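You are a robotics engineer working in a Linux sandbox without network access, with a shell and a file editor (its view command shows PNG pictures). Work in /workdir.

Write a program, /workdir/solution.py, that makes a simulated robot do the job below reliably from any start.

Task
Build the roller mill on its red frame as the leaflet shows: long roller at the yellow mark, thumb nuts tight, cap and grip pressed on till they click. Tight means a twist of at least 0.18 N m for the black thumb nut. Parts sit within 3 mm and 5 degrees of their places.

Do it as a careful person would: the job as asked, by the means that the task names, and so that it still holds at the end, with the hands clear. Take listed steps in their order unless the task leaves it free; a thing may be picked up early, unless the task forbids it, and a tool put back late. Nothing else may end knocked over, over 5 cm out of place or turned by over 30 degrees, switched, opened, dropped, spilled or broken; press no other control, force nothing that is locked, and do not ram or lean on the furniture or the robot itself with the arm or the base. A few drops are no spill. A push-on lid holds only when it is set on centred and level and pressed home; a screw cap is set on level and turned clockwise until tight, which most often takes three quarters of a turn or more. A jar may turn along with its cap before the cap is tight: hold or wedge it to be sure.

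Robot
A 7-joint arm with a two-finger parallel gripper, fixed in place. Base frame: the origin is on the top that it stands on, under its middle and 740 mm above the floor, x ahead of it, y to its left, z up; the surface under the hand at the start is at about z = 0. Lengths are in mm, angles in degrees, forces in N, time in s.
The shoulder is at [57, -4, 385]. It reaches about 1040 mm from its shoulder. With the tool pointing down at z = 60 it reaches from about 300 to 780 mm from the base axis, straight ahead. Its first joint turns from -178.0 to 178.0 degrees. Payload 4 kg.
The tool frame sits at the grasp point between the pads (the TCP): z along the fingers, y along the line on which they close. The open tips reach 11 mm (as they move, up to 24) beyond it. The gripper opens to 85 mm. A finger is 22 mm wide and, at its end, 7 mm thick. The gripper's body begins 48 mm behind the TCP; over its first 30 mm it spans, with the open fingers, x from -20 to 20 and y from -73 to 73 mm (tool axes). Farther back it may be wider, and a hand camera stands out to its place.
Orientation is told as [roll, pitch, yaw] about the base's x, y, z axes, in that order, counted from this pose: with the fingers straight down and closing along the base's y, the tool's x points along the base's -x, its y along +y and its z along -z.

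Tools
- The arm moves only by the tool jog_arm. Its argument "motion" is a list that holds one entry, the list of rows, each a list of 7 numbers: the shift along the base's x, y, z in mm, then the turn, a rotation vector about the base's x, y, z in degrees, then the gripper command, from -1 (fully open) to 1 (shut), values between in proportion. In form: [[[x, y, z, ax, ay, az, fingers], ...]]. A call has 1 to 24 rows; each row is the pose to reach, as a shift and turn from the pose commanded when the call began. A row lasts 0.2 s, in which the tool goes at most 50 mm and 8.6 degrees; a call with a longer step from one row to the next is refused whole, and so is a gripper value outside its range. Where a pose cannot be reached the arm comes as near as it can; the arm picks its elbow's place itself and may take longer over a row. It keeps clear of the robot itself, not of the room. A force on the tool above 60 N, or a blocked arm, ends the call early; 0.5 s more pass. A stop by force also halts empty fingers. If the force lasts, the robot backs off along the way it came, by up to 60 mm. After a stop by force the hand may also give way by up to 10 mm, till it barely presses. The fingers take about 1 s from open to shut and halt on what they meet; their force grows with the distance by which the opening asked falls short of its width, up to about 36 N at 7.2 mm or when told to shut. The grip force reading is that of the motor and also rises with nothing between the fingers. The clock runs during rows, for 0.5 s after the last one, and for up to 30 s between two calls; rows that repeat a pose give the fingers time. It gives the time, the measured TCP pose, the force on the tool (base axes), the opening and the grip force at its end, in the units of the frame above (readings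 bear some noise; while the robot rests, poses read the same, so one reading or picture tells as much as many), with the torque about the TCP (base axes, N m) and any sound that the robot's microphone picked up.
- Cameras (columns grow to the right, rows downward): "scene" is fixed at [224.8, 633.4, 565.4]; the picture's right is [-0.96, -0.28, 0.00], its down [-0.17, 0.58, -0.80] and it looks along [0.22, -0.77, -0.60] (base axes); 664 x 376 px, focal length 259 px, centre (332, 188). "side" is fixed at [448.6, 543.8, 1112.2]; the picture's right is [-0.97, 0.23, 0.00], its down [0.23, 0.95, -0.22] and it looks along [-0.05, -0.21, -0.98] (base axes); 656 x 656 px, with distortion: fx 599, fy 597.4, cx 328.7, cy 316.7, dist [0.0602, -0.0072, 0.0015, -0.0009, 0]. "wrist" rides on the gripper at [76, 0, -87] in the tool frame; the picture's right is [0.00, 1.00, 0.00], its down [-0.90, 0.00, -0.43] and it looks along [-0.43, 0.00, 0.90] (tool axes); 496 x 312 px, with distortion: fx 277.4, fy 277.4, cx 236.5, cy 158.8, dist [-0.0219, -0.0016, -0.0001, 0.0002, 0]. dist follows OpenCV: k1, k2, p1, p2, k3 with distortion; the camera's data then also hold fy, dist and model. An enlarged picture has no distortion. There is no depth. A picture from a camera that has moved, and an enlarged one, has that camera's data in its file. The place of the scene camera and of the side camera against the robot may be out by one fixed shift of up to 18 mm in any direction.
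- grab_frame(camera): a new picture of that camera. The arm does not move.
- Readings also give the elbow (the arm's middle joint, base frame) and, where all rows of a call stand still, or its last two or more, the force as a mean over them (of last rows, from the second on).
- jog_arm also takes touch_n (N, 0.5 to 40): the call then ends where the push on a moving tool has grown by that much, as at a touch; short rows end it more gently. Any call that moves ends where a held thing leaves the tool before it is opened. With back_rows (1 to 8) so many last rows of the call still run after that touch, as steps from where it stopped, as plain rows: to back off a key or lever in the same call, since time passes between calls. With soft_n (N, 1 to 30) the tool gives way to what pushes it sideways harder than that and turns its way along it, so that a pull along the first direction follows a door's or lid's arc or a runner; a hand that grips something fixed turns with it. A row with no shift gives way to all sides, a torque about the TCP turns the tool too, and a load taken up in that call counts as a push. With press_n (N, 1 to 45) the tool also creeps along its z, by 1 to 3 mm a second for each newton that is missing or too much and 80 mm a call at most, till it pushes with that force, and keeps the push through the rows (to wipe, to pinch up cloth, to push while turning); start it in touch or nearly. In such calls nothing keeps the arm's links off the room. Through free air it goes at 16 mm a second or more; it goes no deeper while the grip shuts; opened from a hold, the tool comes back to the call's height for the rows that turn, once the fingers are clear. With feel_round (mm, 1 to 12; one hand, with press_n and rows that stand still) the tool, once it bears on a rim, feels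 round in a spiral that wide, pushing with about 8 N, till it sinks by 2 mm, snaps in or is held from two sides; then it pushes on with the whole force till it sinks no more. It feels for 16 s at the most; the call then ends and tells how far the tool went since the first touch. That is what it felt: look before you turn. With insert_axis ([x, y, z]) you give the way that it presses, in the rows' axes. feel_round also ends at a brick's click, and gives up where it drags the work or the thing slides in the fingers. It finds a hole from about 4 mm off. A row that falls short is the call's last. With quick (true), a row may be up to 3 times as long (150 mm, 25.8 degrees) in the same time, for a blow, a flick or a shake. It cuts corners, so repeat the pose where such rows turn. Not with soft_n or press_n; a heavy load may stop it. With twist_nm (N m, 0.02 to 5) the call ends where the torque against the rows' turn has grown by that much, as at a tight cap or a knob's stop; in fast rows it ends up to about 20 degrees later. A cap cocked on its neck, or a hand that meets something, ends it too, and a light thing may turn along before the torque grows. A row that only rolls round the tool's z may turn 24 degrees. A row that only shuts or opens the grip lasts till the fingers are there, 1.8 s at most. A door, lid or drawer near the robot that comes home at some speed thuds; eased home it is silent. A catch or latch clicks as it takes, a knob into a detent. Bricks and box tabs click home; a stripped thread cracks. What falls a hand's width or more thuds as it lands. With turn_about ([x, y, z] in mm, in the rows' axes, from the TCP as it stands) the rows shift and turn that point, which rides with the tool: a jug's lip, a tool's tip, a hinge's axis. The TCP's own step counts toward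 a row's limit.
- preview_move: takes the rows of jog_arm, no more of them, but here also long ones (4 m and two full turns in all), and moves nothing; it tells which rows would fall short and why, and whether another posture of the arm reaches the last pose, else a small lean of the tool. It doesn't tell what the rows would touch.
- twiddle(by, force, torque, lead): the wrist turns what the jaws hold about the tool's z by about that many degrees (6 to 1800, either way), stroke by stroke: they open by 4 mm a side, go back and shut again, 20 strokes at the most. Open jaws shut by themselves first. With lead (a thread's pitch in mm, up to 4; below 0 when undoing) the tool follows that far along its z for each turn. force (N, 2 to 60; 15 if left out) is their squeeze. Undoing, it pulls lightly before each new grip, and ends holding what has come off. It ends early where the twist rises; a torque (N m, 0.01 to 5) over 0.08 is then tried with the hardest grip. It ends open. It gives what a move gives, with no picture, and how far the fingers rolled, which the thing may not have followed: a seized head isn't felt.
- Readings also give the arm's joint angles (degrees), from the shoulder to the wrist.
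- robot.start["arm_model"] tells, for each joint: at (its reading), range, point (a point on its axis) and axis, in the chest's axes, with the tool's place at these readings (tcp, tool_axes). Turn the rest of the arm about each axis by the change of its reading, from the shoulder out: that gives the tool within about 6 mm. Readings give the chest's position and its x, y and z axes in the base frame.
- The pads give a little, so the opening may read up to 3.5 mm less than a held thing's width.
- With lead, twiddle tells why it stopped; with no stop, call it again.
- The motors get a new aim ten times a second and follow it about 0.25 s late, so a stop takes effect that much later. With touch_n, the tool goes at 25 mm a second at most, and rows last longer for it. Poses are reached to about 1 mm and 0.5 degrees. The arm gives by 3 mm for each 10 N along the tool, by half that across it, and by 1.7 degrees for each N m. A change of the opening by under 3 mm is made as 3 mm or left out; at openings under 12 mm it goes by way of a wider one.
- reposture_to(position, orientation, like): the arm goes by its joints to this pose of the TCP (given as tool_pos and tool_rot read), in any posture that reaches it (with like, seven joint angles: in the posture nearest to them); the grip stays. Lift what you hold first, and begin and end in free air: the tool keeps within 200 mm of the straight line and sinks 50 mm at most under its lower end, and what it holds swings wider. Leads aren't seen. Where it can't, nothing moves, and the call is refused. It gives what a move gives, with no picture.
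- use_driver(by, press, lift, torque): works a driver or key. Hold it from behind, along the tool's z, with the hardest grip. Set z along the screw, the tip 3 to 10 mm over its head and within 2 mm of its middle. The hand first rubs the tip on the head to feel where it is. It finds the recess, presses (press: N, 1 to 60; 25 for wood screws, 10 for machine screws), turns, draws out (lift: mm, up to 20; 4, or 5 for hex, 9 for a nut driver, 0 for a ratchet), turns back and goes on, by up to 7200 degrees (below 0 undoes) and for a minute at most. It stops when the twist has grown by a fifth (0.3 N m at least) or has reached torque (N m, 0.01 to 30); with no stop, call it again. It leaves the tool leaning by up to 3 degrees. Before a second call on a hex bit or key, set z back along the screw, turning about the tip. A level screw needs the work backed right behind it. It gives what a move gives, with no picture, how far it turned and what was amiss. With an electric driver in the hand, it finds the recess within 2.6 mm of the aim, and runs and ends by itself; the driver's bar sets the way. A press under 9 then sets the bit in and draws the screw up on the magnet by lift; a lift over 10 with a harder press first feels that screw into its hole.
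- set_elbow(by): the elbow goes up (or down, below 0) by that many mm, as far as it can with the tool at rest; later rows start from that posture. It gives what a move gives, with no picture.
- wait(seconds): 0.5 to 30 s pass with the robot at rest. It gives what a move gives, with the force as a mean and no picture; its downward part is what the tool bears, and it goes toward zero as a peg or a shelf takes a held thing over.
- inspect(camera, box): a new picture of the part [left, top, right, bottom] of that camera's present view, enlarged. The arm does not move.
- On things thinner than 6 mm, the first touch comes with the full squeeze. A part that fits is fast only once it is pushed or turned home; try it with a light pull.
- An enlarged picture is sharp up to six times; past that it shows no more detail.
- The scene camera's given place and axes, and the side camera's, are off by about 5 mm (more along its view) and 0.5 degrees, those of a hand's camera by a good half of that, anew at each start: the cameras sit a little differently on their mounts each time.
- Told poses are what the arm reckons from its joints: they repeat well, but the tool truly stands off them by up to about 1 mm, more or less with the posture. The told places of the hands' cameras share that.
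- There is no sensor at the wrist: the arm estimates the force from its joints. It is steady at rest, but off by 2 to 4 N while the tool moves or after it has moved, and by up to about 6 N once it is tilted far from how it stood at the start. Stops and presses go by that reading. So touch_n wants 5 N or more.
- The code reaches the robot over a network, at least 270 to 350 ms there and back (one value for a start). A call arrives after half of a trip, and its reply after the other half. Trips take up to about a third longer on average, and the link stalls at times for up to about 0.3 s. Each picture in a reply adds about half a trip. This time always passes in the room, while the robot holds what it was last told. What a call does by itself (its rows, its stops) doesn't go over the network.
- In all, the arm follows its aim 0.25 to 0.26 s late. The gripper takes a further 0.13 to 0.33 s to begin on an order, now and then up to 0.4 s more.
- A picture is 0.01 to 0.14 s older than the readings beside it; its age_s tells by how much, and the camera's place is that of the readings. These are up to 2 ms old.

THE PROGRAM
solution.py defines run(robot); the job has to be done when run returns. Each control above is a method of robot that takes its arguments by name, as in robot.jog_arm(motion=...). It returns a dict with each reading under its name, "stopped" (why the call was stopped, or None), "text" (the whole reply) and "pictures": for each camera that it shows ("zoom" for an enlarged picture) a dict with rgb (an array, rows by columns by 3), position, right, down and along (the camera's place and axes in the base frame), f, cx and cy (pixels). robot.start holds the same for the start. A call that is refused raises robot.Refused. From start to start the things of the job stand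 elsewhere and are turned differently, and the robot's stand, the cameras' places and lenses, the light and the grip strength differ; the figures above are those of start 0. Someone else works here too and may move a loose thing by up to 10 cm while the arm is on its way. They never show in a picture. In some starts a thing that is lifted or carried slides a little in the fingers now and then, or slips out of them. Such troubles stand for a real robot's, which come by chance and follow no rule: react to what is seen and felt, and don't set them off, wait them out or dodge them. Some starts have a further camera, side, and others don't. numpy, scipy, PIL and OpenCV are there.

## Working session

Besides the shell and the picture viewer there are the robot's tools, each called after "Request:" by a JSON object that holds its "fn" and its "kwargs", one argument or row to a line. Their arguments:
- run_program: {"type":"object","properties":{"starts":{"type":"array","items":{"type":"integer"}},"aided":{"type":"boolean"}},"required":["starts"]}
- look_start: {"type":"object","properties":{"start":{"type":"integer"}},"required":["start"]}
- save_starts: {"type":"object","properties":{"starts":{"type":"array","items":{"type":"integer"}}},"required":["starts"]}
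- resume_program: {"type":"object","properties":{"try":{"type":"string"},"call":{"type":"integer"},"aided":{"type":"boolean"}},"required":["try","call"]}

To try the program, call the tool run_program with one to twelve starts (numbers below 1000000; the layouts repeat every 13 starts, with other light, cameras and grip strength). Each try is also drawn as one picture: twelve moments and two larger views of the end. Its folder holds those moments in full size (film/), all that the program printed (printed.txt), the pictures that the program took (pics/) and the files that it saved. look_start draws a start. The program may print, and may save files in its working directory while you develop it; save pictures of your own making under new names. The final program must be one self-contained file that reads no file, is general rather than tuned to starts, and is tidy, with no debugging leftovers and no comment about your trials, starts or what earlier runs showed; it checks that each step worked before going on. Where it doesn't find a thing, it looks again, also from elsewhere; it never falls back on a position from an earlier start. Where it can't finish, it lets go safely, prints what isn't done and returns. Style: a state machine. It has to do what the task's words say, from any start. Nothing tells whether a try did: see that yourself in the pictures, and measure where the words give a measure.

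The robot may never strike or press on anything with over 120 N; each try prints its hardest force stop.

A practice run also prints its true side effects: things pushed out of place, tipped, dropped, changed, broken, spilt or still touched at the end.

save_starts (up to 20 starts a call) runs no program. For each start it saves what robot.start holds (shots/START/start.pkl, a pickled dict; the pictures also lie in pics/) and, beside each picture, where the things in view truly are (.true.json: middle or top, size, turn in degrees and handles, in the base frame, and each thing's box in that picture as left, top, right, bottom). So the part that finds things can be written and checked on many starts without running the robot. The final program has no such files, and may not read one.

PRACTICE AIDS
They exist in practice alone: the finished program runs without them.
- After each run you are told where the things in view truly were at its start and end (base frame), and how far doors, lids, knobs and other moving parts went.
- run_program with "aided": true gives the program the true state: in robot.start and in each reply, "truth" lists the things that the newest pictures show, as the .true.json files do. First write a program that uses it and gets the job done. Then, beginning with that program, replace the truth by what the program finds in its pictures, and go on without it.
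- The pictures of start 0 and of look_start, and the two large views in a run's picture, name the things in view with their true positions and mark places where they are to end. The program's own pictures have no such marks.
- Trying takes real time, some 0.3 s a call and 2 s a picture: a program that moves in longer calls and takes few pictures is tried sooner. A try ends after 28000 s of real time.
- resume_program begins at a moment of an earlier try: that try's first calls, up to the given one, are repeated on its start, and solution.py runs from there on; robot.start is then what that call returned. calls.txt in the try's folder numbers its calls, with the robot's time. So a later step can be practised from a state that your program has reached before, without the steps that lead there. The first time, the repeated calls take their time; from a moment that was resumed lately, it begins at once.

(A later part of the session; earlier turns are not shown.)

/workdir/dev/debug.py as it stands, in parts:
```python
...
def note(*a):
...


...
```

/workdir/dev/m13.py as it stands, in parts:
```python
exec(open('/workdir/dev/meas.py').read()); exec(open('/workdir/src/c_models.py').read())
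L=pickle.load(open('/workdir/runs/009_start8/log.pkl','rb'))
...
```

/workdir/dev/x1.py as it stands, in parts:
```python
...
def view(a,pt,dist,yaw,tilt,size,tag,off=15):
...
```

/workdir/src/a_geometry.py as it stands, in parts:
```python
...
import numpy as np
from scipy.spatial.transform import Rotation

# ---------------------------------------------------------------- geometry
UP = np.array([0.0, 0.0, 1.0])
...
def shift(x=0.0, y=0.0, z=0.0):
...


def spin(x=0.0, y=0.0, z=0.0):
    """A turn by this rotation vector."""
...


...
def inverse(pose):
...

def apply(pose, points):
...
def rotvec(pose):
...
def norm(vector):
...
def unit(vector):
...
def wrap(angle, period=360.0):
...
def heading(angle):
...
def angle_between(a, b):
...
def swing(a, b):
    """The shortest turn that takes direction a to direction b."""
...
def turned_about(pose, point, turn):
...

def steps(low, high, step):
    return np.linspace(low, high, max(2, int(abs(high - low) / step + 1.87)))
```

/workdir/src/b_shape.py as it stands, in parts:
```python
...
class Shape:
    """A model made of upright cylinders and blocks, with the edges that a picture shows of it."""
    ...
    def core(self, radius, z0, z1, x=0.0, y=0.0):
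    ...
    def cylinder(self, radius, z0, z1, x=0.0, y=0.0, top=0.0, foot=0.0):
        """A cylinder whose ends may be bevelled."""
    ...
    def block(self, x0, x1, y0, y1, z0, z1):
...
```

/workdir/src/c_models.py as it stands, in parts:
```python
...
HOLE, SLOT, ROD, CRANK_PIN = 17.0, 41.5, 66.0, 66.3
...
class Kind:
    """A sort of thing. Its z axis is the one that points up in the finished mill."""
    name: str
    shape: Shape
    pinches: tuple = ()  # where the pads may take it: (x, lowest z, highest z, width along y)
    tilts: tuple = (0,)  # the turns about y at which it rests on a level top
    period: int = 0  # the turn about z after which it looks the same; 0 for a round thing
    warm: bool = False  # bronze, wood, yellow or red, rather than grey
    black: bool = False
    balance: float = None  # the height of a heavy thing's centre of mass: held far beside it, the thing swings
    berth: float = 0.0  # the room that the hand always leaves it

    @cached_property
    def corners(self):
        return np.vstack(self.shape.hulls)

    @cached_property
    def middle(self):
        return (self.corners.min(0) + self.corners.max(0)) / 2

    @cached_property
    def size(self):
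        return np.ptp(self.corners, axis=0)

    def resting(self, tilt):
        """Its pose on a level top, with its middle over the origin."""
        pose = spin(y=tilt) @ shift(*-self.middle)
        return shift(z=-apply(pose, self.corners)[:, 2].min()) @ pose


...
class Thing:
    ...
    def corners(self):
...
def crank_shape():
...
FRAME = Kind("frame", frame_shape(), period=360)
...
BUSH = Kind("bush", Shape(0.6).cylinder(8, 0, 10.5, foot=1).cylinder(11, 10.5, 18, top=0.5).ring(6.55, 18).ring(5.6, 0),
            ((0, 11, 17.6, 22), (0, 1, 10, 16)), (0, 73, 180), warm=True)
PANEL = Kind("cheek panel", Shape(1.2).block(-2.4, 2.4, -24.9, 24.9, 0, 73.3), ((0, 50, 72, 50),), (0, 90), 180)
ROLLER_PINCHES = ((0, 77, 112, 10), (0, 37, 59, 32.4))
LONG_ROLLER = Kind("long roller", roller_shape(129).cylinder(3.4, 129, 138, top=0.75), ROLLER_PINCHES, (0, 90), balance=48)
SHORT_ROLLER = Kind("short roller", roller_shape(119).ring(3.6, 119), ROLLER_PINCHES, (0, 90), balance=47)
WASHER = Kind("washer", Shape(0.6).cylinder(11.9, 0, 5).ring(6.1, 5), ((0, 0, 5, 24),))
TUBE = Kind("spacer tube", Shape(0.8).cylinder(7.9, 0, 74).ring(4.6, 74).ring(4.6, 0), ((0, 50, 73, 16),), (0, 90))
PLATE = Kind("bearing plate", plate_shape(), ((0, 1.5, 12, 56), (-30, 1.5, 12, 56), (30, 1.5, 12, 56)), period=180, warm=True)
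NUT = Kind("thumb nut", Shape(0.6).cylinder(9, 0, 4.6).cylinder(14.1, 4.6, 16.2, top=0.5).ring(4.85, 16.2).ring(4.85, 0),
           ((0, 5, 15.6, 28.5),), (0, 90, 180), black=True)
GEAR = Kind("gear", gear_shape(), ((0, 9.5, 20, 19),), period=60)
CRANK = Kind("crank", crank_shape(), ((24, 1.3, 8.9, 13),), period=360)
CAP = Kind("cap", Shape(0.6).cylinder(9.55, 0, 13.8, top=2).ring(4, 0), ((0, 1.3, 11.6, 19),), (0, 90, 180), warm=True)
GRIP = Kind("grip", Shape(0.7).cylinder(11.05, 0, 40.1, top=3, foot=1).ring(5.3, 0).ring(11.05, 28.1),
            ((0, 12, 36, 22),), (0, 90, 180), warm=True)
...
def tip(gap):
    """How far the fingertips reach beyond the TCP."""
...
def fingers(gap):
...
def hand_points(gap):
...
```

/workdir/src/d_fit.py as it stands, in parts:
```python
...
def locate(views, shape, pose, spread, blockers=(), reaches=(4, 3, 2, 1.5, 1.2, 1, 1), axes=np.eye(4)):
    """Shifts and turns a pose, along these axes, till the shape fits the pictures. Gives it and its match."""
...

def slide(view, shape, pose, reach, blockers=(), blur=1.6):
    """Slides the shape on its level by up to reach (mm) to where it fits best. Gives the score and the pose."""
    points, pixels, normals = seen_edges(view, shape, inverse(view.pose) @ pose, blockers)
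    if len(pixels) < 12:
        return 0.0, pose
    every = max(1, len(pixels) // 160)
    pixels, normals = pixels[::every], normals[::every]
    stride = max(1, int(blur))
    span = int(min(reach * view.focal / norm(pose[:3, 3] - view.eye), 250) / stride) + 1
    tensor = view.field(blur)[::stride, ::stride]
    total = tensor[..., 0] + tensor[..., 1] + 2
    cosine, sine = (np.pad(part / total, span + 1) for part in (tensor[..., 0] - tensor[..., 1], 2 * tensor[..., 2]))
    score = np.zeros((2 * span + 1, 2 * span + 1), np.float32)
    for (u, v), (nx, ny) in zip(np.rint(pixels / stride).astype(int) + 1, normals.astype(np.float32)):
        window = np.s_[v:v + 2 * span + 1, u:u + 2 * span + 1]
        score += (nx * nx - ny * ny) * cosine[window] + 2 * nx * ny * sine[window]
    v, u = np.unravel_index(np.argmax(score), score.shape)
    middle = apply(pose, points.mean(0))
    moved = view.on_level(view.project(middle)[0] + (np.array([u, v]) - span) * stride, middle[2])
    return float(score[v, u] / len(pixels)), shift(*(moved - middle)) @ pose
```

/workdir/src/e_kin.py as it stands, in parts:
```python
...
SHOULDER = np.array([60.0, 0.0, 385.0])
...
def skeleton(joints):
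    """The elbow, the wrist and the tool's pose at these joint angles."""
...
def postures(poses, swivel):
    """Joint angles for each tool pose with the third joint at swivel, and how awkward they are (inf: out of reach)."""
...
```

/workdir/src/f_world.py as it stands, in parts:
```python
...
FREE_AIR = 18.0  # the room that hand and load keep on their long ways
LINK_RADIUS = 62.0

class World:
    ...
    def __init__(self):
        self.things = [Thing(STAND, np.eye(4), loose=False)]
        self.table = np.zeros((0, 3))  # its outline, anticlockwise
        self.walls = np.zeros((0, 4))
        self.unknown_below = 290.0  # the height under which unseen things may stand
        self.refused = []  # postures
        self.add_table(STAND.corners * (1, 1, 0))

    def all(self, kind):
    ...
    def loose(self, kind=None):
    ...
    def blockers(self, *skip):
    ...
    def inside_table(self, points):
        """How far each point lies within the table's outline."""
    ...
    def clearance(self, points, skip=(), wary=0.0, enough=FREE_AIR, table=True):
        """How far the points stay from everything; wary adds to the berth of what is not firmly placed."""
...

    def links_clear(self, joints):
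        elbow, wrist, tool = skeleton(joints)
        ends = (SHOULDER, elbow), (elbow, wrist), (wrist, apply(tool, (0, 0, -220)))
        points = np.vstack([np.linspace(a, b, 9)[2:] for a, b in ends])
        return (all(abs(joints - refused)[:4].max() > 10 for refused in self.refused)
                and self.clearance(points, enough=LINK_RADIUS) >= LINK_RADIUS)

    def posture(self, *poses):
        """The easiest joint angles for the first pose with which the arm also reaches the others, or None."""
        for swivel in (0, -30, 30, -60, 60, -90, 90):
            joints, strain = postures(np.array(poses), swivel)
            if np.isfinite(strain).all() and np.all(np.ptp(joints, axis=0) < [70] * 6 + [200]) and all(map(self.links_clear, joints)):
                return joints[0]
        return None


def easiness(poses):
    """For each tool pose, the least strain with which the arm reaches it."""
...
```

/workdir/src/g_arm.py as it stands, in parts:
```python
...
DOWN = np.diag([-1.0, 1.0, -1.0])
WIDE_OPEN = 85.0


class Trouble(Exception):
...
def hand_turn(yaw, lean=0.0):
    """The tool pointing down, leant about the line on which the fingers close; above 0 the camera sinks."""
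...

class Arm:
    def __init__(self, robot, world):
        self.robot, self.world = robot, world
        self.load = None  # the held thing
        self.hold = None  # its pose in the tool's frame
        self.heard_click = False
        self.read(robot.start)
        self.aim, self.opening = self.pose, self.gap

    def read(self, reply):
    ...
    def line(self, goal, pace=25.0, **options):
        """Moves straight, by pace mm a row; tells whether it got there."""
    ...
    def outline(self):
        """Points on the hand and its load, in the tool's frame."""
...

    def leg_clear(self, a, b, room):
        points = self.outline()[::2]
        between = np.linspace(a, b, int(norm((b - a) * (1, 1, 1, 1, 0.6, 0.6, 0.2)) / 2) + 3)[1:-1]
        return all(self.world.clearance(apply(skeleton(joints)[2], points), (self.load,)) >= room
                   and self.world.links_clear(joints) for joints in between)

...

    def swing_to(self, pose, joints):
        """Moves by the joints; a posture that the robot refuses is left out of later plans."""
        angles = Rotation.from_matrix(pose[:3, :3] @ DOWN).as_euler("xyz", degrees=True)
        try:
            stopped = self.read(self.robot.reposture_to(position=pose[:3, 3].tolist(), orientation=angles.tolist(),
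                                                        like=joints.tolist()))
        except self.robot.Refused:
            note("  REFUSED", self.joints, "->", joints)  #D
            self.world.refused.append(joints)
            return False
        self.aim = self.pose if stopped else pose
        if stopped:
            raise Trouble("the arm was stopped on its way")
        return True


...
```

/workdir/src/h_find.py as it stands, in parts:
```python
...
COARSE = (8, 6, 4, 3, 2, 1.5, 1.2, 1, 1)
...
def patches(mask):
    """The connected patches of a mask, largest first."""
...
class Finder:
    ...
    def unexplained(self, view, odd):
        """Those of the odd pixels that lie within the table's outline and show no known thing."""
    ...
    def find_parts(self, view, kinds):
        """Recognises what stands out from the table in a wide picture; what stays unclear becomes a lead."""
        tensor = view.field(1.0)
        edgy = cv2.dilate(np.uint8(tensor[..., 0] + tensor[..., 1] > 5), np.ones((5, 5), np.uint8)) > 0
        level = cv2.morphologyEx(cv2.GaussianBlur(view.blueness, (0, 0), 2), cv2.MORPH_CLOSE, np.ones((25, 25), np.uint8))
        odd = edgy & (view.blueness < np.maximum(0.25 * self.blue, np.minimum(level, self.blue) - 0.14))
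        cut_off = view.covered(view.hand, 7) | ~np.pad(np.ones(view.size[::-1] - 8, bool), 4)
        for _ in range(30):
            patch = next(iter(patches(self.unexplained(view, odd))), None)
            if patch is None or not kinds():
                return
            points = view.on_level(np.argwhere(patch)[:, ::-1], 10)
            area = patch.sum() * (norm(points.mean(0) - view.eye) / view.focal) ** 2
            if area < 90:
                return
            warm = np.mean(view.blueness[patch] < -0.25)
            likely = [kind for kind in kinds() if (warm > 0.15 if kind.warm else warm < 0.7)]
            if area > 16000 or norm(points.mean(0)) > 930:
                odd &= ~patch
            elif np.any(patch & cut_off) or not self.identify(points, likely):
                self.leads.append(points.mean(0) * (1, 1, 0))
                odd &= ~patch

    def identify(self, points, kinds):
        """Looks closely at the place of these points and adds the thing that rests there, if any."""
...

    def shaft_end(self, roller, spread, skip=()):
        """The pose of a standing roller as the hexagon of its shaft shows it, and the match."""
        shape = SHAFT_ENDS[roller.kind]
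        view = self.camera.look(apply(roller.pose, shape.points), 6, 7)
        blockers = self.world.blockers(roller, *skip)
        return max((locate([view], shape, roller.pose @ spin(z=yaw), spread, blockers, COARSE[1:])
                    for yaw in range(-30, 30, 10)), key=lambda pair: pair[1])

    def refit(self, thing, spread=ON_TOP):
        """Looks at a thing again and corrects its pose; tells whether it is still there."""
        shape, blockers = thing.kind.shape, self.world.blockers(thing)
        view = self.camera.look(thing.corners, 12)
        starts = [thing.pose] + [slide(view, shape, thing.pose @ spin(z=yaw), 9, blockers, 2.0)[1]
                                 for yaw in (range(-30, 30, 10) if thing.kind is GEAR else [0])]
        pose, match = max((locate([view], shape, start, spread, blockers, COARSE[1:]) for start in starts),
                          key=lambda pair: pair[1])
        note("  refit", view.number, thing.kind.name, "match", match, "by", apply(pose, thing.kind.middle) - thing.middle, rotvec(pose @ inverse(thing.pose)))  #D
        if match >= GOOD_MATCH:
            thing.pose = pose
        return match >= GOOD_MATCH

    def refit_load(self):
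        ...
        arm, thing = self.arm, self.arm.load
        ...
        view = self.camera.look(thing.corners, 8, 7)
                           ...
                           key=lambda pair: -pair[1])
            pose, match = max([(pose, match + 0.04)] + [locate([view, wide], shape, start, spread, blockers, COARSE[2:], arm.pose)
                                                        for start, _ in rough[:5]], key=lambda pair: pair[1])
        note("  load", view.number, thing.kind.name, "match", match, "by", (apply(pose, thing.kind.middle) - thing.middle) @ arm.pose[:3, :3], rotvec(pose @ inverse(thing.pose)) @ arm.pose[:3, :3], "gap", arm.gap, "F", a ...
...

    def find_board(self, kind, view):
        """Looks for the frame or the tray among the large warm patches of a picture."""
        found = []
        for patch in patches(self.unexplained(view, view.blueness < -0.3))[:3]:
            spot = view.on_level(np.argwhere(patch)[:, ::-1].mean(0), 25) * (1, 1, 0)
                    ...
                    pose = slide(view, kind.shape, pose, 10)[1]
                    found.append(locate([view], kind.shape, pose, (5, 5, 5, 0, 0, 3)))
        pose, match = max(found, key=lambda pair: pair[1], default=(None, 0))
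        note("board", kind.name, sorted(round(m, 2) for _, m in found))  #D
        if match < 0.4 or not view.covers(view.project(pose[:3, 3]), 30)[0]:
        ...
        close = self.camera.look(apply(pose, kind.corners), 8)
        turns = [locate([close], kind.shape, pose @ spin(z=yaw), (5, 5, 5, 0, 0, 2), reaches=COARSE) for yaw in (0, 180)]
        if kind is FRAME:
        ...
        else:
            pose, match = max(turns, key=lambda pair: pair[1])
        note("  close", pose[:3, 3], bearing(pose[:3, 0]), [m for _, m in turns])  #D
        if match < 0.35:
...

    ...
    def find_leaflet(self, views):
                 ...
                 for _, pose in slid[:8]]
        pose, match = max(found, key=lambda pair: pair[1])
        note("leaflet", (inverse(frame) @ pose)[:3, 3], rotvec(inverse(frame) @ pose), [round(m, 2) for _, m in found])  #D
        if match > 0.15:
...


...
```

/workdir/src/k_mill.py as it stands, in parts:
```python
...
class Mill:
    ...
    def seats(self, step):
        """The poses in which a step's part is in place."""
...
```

View /workdir/view/a.png

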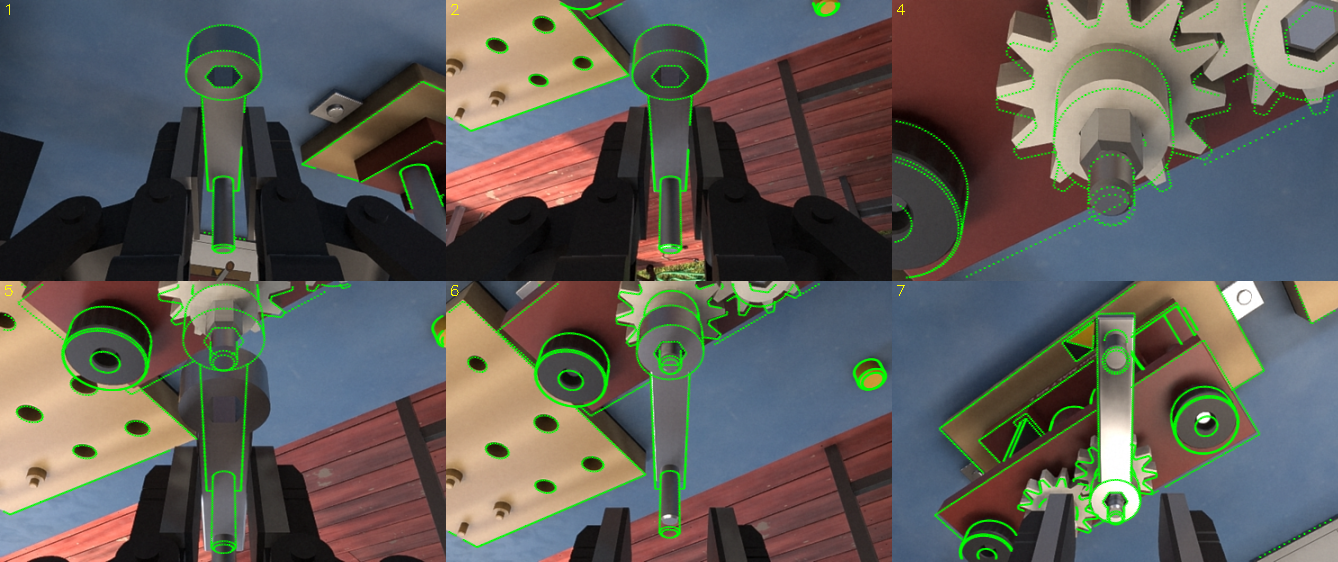

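```bash
cd /workdir && cp -r src /tmp/src_ctx4 && python - <<'E'
def sub(p, *pairs):
    s=open(p).read()
    for a,b in pairs:
        assert s.count(a)==1, (p, a[:60], s.count(a))
        s=s.replace(a,b)
    open(p,'w').write(s)

sub('src/a_geometry.py', ("from scipy.spatial.transform import Rotation\n","from scipy.sparse.csgraph import dijkstra\nfrom scipy.spatial.transform import Rotation\n"),
 ('''def steps(low, high, step):''','''def apart(a, b):
    """How far two poses differ, with a degree counted as a millimetre."""
    return max(norm((a - b)[:3, 3]), norm(rotvec(a @ inverse(b))))


def nearest(poses, pose):
    return min(poses, key=lambda each: norm(rotvec(each @ inverse(pose))) + norm((each - pose)[:2, 3]))


def steps(low, high, step):'''))

sub('src/c_models.py', ('''    berth: float = 0.0  # the room that the hand always leaves it
''','''    berth: float = 0.0  # the room that the hand always leaves it
    handle: tuple = None  # a round part of it by which it can be fetched from any side: (kind, pose)
'''),
('''CRANK = Kind("crank", crank_shape(), ((24, 1.3, 8.9, 13),), period=360)''',
'''PIN = Kind("crank pin", Shape(0.8).cylinder(4, 9, 36).core(80, 0, 11), ((0, 15, 35, 8),))
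CRANK = Kind("crank", crank_shape(), ((24, 1.3, 8.9, 13),), period=360, handle=(PIN, shift(CRANK_PIN)))'''),
('''PANEL = Kind("cheek panel", Shape(1.2).block(-2.4, 2.4, -24.9, 24.9, 0, 73.3), ((0, 50, 72, 50),), (0, 90), 180)''',
'''PANEL = Kind("cheek panel", Shape(1.2).block(-2.4, 2.4, -24.9, 24.9, 0, 73.3),
             ((0, 50, 72, 50), (-2.4, 46, 54, 50), (2.4, 46, 54, 50)), (0, 90), 180)'''))

sub('src/f_world.py', ('''        self.refused = []  # postures
''','''        self.refused = []  # postures
        self.clutter = []  # places where something was seen that is no part of the job
'''),
('''    def links_clear(self, joints):
        elbow, wrist, tool = skeleton(joints)
        ends = (SHOULDER, elbow), (elbow, wrist), (wrist, apply(tool, (0, 0, -220)))
        points = np.vstack([np.linspace(a, b, 9)[2:] for a, b in ends])
        return (all(abs(joints - refused)[:4].max() > 10 for refused in self.refused)
                and self.clearance(points, enough=LINK_RADIUS) >= LINK_RADIUS)
''','''    def link_room(self, joints):
        """How far the arm's links stay from everything."""
        if any(abs(joints - refused)[:4].max() < 10 for refused in self.refused):
            return -LINK_RADIUS
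        elbow, wrist, tool = skeleton(joints)
        ends = (SHOULDER, elbow), (elbow, wrist), (wrist, apply(tool, (0, 0, -220)))
        points = np.vstack([np.linspace(a, b, 9)[2:] for a, b in ends])
        return self.clearance(points, enough=LINK_RADIUS + FREE_AIR) - LINK_RADIUS
'''),
("LINK_RADIUS = 62.0","LINK_RADIUS = 47.0"),
('''            if np.isfinite(strain).all() and np.all(np.ptp(joints, axis=0) < [70] * 6 + [200]) and all(map(self.links_clear, joints)):
''','''            if (np.isfinite(strain).all() and np.all(np.ptp(joints, axis=0) < [70] * 6 + [200])
                    and all(self.link_room(each) >= FREE_AIR - 2 for each in joints)):
'''))

s=open('src/g_arm.py').read()
a=s.index("    def leg_clear(self"); b=s.index("    def swing_to(self")
s=s[:a]+'''    def route(self, pose, joints):
        """The shortest way to a posture that is clear of all known things, as a list of postures, or None."""
        world, points = self.world, self.outline()[::2]

        def room(posture, hand):
            return min(world.clearance(apply(hand, points), (self.load,)), world.link_room(posture))

        ends = [(room(posture, hand), hand[:3, 3]) for posture, hand in ((self.joints, self.pose), (joints, pose))]

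        def free(posture):
            hand = skeleton(posture)[2]
            return room(posture, hand) >= min(FREE_AIR, *(there + 0.1 * norm(hand[:3, 3] - at) for there, at in ends)) - 4

        @lru_cache(maxsize=None)
        def clear(a, b):
            between = np.linspace(stops[a], stops[b], int(lengths[a, b] / 2) + 1)[1:-1]
            return all(map(free, chain(between[4::8], between)))

        stops = np.vstack([waypoints(self.pose, self.joints), waypoints(pose, joints)])
        stops = np.array([self.joints, joints, *filter(free, stops[np.unique(np.rint(stops / 4), return_index=True, axis=0)[1]])])
        lengths = norm((stops[:, None] - stops) * (1, 1, 1, 1, 0.6, 0.6, 0.2)) + 6
        for _ in range(800):
            toward = dijkstra(lengths, indices=1, return_predecessors=True)[1]
            path = [0]
            while toward[path[-1]] >= 0:
                path.append(toward[path[-1]])
            if path[-1] != 1:
                break
            blocked = next((leg for leg in zip(path, path[1:]) if not clear(*leg)), None)
            if blocked is None:
                return stops[path]
            lengths[blocked] = lengths[blocked[::-1]] = np.inf
        return None

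    def travel(self, pose, joints):
        """Goes by the joints to a pose in free air; tells whether it found a way there."""
        route = self.route(pose, joints)
        if route is None:
            note("  no route to", pose[:3, 3], joints)  #D
            return False
        note("  travel", len(route) - 1, "legs to", pose[:3, 3], joints, [skeleton(q)[2][:3, 3].round().tolist() for q in route[1:-1]])  #D
        stops = [q for a, b in zip(route, route[1:]) for q in np.linspace(a, b, int(abs(b - a)[:6].max() / 55) + 2)[1:]]
        return all(self.swing_to(skeleton(stop)[2], stop) for stop in stops[:-1]) and self.swing_to(pose, joints)

'''+s[b:]
s=s.replace('''class Arm:
''','''def waypoints(pose, joints):
    """Postures above a pose and toward the middle of the arm's reach, by which a way may lead."""
    inward = unit(pose[:3, 3] * (1, 1, 0)) * (EASY_RADIUS - norm(pose[:2, 3]))
    upright = turned_about(pose, pose[:3, 3], swing(pose[:3, 2], -UP))
    poses = np.array([shift(*inward * share + UP * rise) @ start
                      for start, share, rise in product((pose, upright), (0, 0.3, 1), (25, 60, 110, 170, 250, 350))])
    return np.vstack([found[np.isfinite(strain)] for found, strain in (postures(poses, swivel) for swivel in (joints[2], 0))])


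class Arm:
''').replace("WIDE_OPEN = 85.0\n","WIDE_OPEN = 85.0\nEASY_RADIUS = 480.0\n")
open('src/g_arm.py','w').write(s)

sub('src/h_find.py',
('''            if area > 16000 or norm(points.mean(0)) > 930:
                odd &= ~patch
            elif np.any(patch & cut_off) or not self.identify(points, likely):
                self.leads.append(points.mean(0) * (1, 1, 0))
                odd &= ~patch
''','''            if area > 16000 or norm(points.mean(0)) > 930:
                self.world.clutter.extend(points[::len(points) // 30 + 1])
                odd &= ~patch
            elif np.any(patch & cut_off) or not self.identify(points, likely):
                self.leads.append(points.mean(0) * (1, 1, 0))
                odd &= ~patch
'''),
('''        pose, match = max((locate([view], shape, start, spread, blockers, COARSE[1:]) for start in starts),
                          key=lambda pair: pair[1])
        note("  refit",''','''        pose, match = best(locate([view], shape, start, spread, blockers, COARSE[1:]) for start in starts)
        if 180 in thing.kind.tilts and abs(wrap(thing.tilt, 90)) < 5:
            upended = turned_about(pose, apply(pose, thing.kind.middle), spin(*180 * pose[:3, 0]))
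            other, other_match = locate([view], shape, slide(view, shape, upended, 9, blockers, 2.0)[1], spread, blockers, COARSE[1:])
            note("  upended", other_match, "as it is", match)  #D
            if other_match > match + 0.03:
                pose, match = other, other_match
        note("  refit",'''),
('''                    found.append(locate([view], kind.shape, pose, (5, 5, 5, 0, 0, 3)))''','''                    found.append(locate([view], kind.shape, pose, spread))'''),
('''        turns = [locate([close], kind.shape, pose @ spin(z=yaw), (5, 5, 5, 0, 0, 2), reaches=COARSE) for yaw in (0, 180)]''',
 '''        turns = [locate([close], kind.shape, pose @ spin(z=yaw), spread, reaches=COARSE) for yaw in (0, 180)]'''),
('''        found = []
        for patch in patches(self.unexplained(view, view.blueness < -0.3))[:3]:''','''        found, spread = [], (5, 5, 5 if kind is FRAME else 0.02, 0, 0, 3)
        for patch in patches(self.unexplained(view, view.blueness < -0.3))[:3]:'''),
('''        return max((locate([view], shape, roller.pose @ spin(z=yaw), spread, blockers, COARSE[1:])
                    for yaw in range(-30, 30, 10)), key=lambda pair: pair[1])''','''        return best(locate([view], shape, roller.pose @ spin(z=yaw), spread, blockers, COARSE[1:]) for yaw in range(-30, 30, 10))'''),
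("def shaft_end(self, roller, spread, skip=()):","def shaft_end(self, roller, spread):"),
("self.world.blockers(roller, *skip)","self.world.blockers(roller)"),
('''            pose, match = max([(pose, match + 0.04)] + [locate([view, wide], shape, start, spread, blockers, COARSE[2:], arm.pose)
                                                        for start, _ in rough[:5]], key=lambda pair: pair[1])''',
'''            pose, match = best([(pose, match + 0.04)] + [locate([view, wide], shape, start, spread, blockers, COARSE[2:], arm.pose)
                                                         for start, _ in rough[:5]])'''),
("        pose, match = max(found, key=lambda pair: pair[1], default=(None, 0))\n","        pose, match = best(found)\n"),
("            pose, match = max(turns, key=lambda pair: pair[1])\n","            pose, match = best(turns)\n"),
("        pose, match = max(found, key=lambda pair: pair[1])\n        note(\"leaflet\"","        pose, match = best(found)\n        note(\"leaflet\""),
)
sub('src/d_fit.py', ('''def slide(view,''','''def best(fits):
    """The (pose, match) with the best match."""
    return max(fits, key=lambda pair: pair[1], default=(None, 0.0))


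def slide(view,'''))
E
cat > src/i_plan.py <<'E'
# ---------------------------------------------------------------- planning holds and ways

TOUCH_ROOM = 0.8  # the least room between the hand and what it is not to touch
MOST_LEAN = 60
STAGE_HEIGHT = 25.0


@dataclass
class Reach:
    """A pose of the hand at a thing, and the pose in free air from which it goes there in a straight line."""
    pose: np.ndarray
    gate: np.ndarray
    joints: np.ndarray  # at the gate
    opening: float


@dataclass
class Move:
    """How a thing is taken, and where it is put down for a new hold if it can't go straight to its seat."""
    thing: Thing
    hold: np.ndarray  # its pose in the tool
    width: float
    reach: Reach
    way_out: np.ndarray
    stage: list = None


@lru_cache(maxsize=None)
def holds(kind, flip, lean, upright):
    """The ways to hold a kind with the tool at this turn and lean to its axis, as (cost, its pose in the tool, width)."""
    found = []
    sine, cosine = abs(heading(lean)[1::-1])
    for number, (x, low, high, width) in enumerate(kind.pinches):
        if kind.balance and not upright and not low < kind.balance < high:
            continue
        contact = np.linspace((x, 0, low), (x, 0, high), 30)
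        for aside, deeper in product((0, -3, 3, -6, 6, -8.5, 8.5), (-4, -3, -2, -1, 0, 1.5, 3, 4.5, 6, 8)):
            depth = cosine * (high - low) / 2 + deeper
            tool = shift(*contact.mean(0)) @ hand_turn(flip, lean) @ shift(aside, 0, depth - tip(width))
            across, _, along = apply(inverse(tool), contact).T
            share = np.mean((abs(across) < 10.5) & (along < tip(width) + 0.01 - 2.5 * sine))
            if share * (high - low) >= min(0.45 * (high - low), 12):
                hands = [(round(width + 1.5), 0), (round(width + 10), 0), (round(width + 10), 8), (round(width + 10), 20)]
                points = np.vstack([fingers(gap).skin - UP * back for gap, back in hands])
                if kind.shape.distance(apply(tool, points)).min() > 0.4:
                    cost = 0.25 * abs(deeper - 6 * sine) + 0.08 * abs(aside) + 3 * (1 - share) + 1.2 * min(number, 1)
                    found.append((cost, inverse(tool), width))
    return sorted(found, key=lambda hold: hold[0])


def alike(kind, pose):
    """The poses in which a thing can be held in the same way."""
    level = abs(pose[2, 2]) > 0.95
    period = kind.period if kind.period in (180, 360) else 15 if level else 180
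    return np.array([pose @ spin(z=turn) for turn in range(0, 360, period)])


def lowest_tip(hand, width):
    return apply(hand, [(x, y, tip(width)) for x in (-11, 11) for y in (-width / 2, width / 2)])[:, 2].min()


class Planner:
    def __init__(self, world):
        self.world = world
        self.wary = 0.0  # the extra room left to loose things
        self.room = TOUCH_ROOM
        self.taken = ()  # the thing that the plan is about
        self.takings = {}  # what has been worked out for it
        self.failed = []  # poses of the hand that have been tried in vain

    def untried(self, poses, costs):
        """The indices of the poses that are within reach and have not failed, cheapest first."""
        return [k for k in np.argsort(costs)[:np.isfinite(costs).sum()] if all(apart(poses[k], pose) > 5 for pose in self.failed)]

    def touches(self, points):
        return self.world.clearance(points, self.taken, self.wary, self.room) < self.room

    def fits(self, pose, gaps):
        return not any(self.touches(apply(pose, hand_points(round(gap))[::every])) for every, gap in product((13, 1), gaps))

    def gate(self, pose, way, points, least, thing, passing):
        """The first pose along this way at which the points are in free air, if the passing ones touch nothing."""
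        for distance in np.arange(6, 220, 6.0):
            moved = shift(*way * distance) @ pose
            if distance >= least and self.world.clearance(apply(moved, points), thing) >= FREE_AIR:
                return moved
            if self.touches(apply(moved, passing)):
                return None
        return None

    def taking(self, thing, poses, width):
        """The easiest of these poses at which the hand can take the thing: (reach, way out), or None."""
        poses = [pose for pose in poses[self.untried(poses, easiness(poses))] if self.fits(pose, (width + 8, width))]
        socketed = thing.corners[:, 2].min() > 25 or thing.corners[:, 2].min() < self.world.level(thing.middle) - 3
        ways = [UP] + [unit(UP + heading(a)) for a in range(0, 360, 45) if not socketed]
        for opening, pose in product((width + 13, width + 8), poses[:6]):
            if not self.fits(pose, (opening,)):
                continue
            fingers_open, fingers_shut = hand_points(round(opening)), hand_points(round(width))
            gate = self.gate(pose, -pose[:3, 2], fingers_open, 48, (), fingers_open)
            loaded = np.vstack([fingers_shut, apply(inverse(pose) @ thing.pose, thing.kind.shape.skin)])
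            for way in ways if gate is not None else ():
                way_out = self.gate(pose, way, loaded, 24, self.taken, fingers_shut if socketed else loaded)
                joints = None if way_out is None else self.world.posture(gate, pose, way_out)
                if joints is not None:
                    return Reach(pose, gate, joints, opening), way_out
        return None

    def placing(self, thing, hold, width, targets, height, sweep=(0,), drops=(0, 1, 2.5, 4)):
        """The easiest way to put a held thing at one of the targets from this height above it, or None.

        The fingers let go a little above the target where they need the room; sweep lists the turns that the hand makes there.
        """
        self.taken = (thing,)
        poses = np.array(targets) @ inverse(hold)
        loaded = np.vstack([hand_points(round(width)), apply(hold, thing.kind.shape.skin)])

        def turned(k, above):
            return [turned_about(shift(z=above) @ poses[k], targets[k][:3, 3], spin(z=angle)) for angle in sweep]

        swept = np.array([turned(k, 0) for k in range(len(poses))])
        costs = easiness(swept.reshape(-1, 4, 4)).reshape(len(poses), -1).max(1) + easiness(shift(z=height) @ poses)
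        roomy = (k for k in self.untried(poses, costs) if all(self.fits(pose, (width + 6,)) for pose in turned(k, drops[-1])))
        for above, opening, k in product(drops, (width + 10, width + 6), islice(roomy, 8)):
            hands = turned(k, above)
            if all(self.fits(pose, (opening, width)) for pose in hands):
                gate = self.gate(hands[0], UP, loaded, height - above, self.taken, hand_points(round(opening)))
                joints = None if gate is None else self.world.posture(gate, *hands)
                if joints is not None:
                    return Reach(hands[0], gate, joints, opening)
        return None

    def placing_as_held(self, thing, hold, width, targets, height, sweep):
        """The same for a thing that is in the fingers, which leaves less to choose."""
        for self.wary, self.room, most_drop in ((6.0, TOUCH_ROOM, 4), (0.0, TOUCH_ROOM, 4), (0.0, 0.1, 6.5)):
            reach = self.placing(thing, hold, width, targets, height, sweep, (0, 1, 2.5, most_drop))
            if reach:
                return reach
        return None

    def options(self, thing, kind, pose, targets, most_lean):
        """The holds on a kind at this pose that suit the targets too, as (poses of the hand, hold, width), best first."""
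        sources, options = alike(kind, pose), []
        for lean, flip in product(np.arange(-180, 180, 7.5), (0, 180) if kind.period in (180, 360) else (0,)):
            at_source, at_target = (np.degrees(np.arccos(np.clip(-(np.array(poses) @ hand_turn(flip, lean))[:, 2, 2], -1, 1)))
                                    for poses in (sources, targets))
            if at_source.min() > MOST_LEAN + 1 or at_target.min() > most_lean + 1:
                continue
            usable = []
            for cost, hold, width in holds(kind, flip, lean, thing.tilt < 15 and targets[0][2, 2] > 0.95):
                poses = sources[at_source <= MOST_LEAN + 1] @ inverse(hold)
                fall = max(0, 1 - lowest_tip(targets[np.argmin(at_target)] @ inverse(hold), width))
                if lowest_tip(poses[0], width) > self.world.level(thing.middle) + 1.25 and fall < 4:
                    usable.append((cost + fall / 2 + at_source.min() / 15 + at_target.min() / 15, poses, hold, width))
            ease = easiness(usable[0][1]).min() if usable else np.inf
            options += [(cost + ease, *rest) for cost, *rest in usable[:4] + usable[4:20:3] if np.isfinite(ease)]
        return [option[1:] for option in sorted(options, key=lambda option: option[0])]

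    def move(self, thing, targets, height, most_lean, sweep=(0,), handle=None):
        """A way to take a thing that also serves to put it at one of the targets, or None."""
        self.taken, self.room = (thing,), TOUCH_ROOM
        kind, offset = handle or (thing.kind, np.eye(4))
        for poses, hold, width in self.options(thing, kind, thing.pose @ offset, targets, most_lean):
            key = self.wary, poses.tobytes()
            if key not in self.takings:
                self.takings[key] = self.taking(thing, poses, width)
            if self.takings[key]:
                reach, way_out = self.takings[key]
                hold = inverse(reach.pose) @ thing.pose if thing.kind.period else hold
                if self.placing(thing, hold, width, targets, height, sweep):
                    return Move(thing, hold, width, reach, way_out)
        return None

    def free_spots(self, thing):
        """Places on the bare table with room round them, where the arm works easily."""
        world = self.world
        spots = np.array([heading(a) * radius for a, radius in product(range(-90, 100, 4), range(370, 640, 30))])
        spots = spots[world.inside_table(spots) > 70]
        room = np.array([min([world.clearance(spot + [(0, 0, 1.0), (0, 0, 15.0), (0, 0, 60.0)], (thing,), 0, 110, False)]
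                             + [norm(spot - place) - 30 for place in world.clutter]) for spot in spots])
        chosen = []
        for k in np.argsort(norm(spots - thing.middle) / 30 - room):
            if room[k] > 0.5 * thing.kind.size[:2].max() + 25 and all(norm(spots[k] - spot) > 70 for spot in chosen):
                chosen.append(spots[k])
        return chosen[:4]

    def stages(self, thing):
        """Sets of poses in which a thing can be put down on the table, the most upright first."""
        tilts = [90] if thing.kind is PANEL else [0, 90] if len(thing.kind.tilts) > 1 else [0]
        for tilt, spot in product(tilts, self.free_spots(thing)):
            rests = [shift(*spot) @ spin(z=yaw) @ thing.kind.resting(tilt) for yaw in range(0, 360, 30)]
            yield [rest @ spin(z=turn) for rest, turn in product(rests, (0, 180) if tilt else (0,))]

    def direct(self, thing, step, seats):
        """A move that takes a thing to its seat, or None."""
        self.takings = {}
        for self.wary in (6.0, 0.0):
            move = self.move(thing, seats, step.entry + LOOK_HEIGHT, step.most_lean, step.sweep)
            if move:
                return move
        return None

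    def restage(self, thing):
        """A move that puts a thing down where it is easier to take, and no less upright, or None."""
        self.takings = {}
        handles = [None, thing.kind.handle] if thing.kind.handle else [None]
        for stage, handle, self.wary in product(self.stages(thing), handles, (6.0, 0.0)):
            if angle_between(stage[0][:3, 2], UP) < thing.tilt + 20:
                move = self.move(thing, stage, STAGE_HEIGHT, MOST_LEAN, handle=handle)
                if move:
                    move.stage = stage
                    return move
        return None

    def plan(self, step, seats):
        """The next move toward a step: its part to its seat, else to a better place, else a neighbour out of the way."""
        things = sorted(self.world.loose(step.kind), key=lambda thing: (round(thing.tilt / 45), norm(thing.middle - seats[0][:3, 3])))
        neighbours = [other for thing in things[:1] for other in self.world.loose()
                      if other not in things and thing.kind.shape.distance(apply(inverse(thing.pose), other.corners)).min() < 45]
        moves = chain((self.direct(thing, step, seats) for thing in things), map(self.restage, things + neighbours))
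        return next(filter(None, moves), None)


E
cat > src/j_steps.py <<'E'
# ---------------------------------------------------------------- the leaflet's steps

LOOK_HEIGHT = 34.0  # from this far above the mill the camera sees under a held part
CRANK_TURN = 60.0


@dataclass(eq=False)
class Step:
    name: str
    kind: Kind
    at: tuple  # its place on its carrier
    entry: float  # how far above that place it first meets the mill
    carrier: "Step" = None  # the frame if none
    most_lean: float = 30.0
    sweep: tuple = (0,)  # the turns that the hand makes with it
    thing: Thing = None  # the part, once it is in place
    troubles: int = 0


def leaflet_steps():
    def pair(kind, offset, z, entry, **more):
        return [Step(f"{kind.name} at the {side} side", kind, (x, 0, z), entry, **more)
                for side, x in (("marked", offset), ("other", -offset))]

    def on_rollers(name, kind, z, entries, **more):
        return [Step(f"{name} on the {roller.kind.name}", kind, (0, 0, z), entry, roller, **more)
                for roller, entry in zip(rollers, entries)]

    bushes = pair(BUSH, HOLE, 19.8, 10.2)
    rollers = [Step(kind.name, kind, (0, 0, 4.1), 14, bush) for kind, bush in zip((LONG_ROLLER, SHORT_ROLLER), bushes)]
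    crank = Step("crank", CRANK, (0, 0, 120), 18, rollers[0], most_lean=23, sweep=(0, -10, 10))
    return [*bushes, *pair(PANEL, SLOT, 30, 11.5), *rollers, *on_rollers("washer", WASHER, 74.3, (64, 45)),
            *pair(TUBE, ROD, 30, 96.3), Step("bearing plate", PLATE, (0, 0, 104), 58),
            *on_rollers("upper bush", BUSH, 82, (56, 37)), *pair(NUT, ROD, 116, 10.3, most_lean=0, sweep=(0, -30, 50, 100, 150)),
            *on_rollers("gear", GEAR, 100, (38, 19), most_lean=15, sweep=(0, -35, -18, 18, 35)), crank,
            Step("cap", CAP, (0, 0, 130), 8, rollers[0], most_lean=0), Step("grip", GRIP, (CRANK_PIN, 0, 9), 27, crank, most_lean=4)]


E
cat dev/p1.py; ls -d runs/01[345]* runs/021*| tr '\n' ' '
```

```text
exec(open('dev/lib.py').read())
import time
for s in eval(sys.argv[1]):
    v=load(f'14_{s}')[-1]; rb,w,arm,cam=fake(v,s); w.unknown_below=0
    mill=Mill(w,cam,None); pl=Planner(w); print('== start',s)
    for st in mill.steps:
        seats=mill.seats(st); t0=time.time(); res=[]
        for th in sorted(w.loose(st.kind),key=lambda t:(round(t.tilt/45),norm(t.middle-seats[0][:3,3]))):
            m=pl.plan(th,st,seats); res.append(m)
            if m and not m.stage: break
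        m=min(filter(None,res),key=lambda m:bool(m.stage),default=None)
        if not res: print(st.name,'missing'); th=Thing(st.kind,seats[0]); w.things.append(th)
        elif m is None: print(st.name,'NONE',th.middle.round(),round(time.time()-t0,1))
        else:
            th=m.thing; hold=inverse(m.reach.pose)@th.pose
            r=pl.placing(th,hold,m.width,m.stage or seats,25 if m.stage else st.entry+LOOK_HEIGHT,0 if m.stage else st.turn)
            print(f"{st.name[:28]:28s}",th.middle.round(),round(th.tilt),'stage' if m.stage else '','lean',round(angle_between(m.reach.pose[:3,2],-UP)),'->',r and round(angle_between(r.pose[:3,2],-UP)),'mid in tool',apply(hold,th.kind.middle).round(1),'above',r and round((r.pose@hold)[2,3]-(m.stage or seats)[0][2,3],1),'wary',pl.wary,round(time.time()-t0,1),'s')
        th.pose=seats[0]; th.loose=False; st.thing=th
runs/013_start1 runs/013_start10 runs/013_start11 runs/013_start12 runs/013_start2 runs/013_start21 runs/013_start3 runs/013_start4 runs/013_start5 runs/013_start6 runs/013_start7 runs/013_start9 runs/014_start0 runs/014_start10 runs/014_start3 runs/014_start6 runs/015_start8 runs/021_start1 runs/021_start2 runs/021_start4 runs/021_start7 
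```

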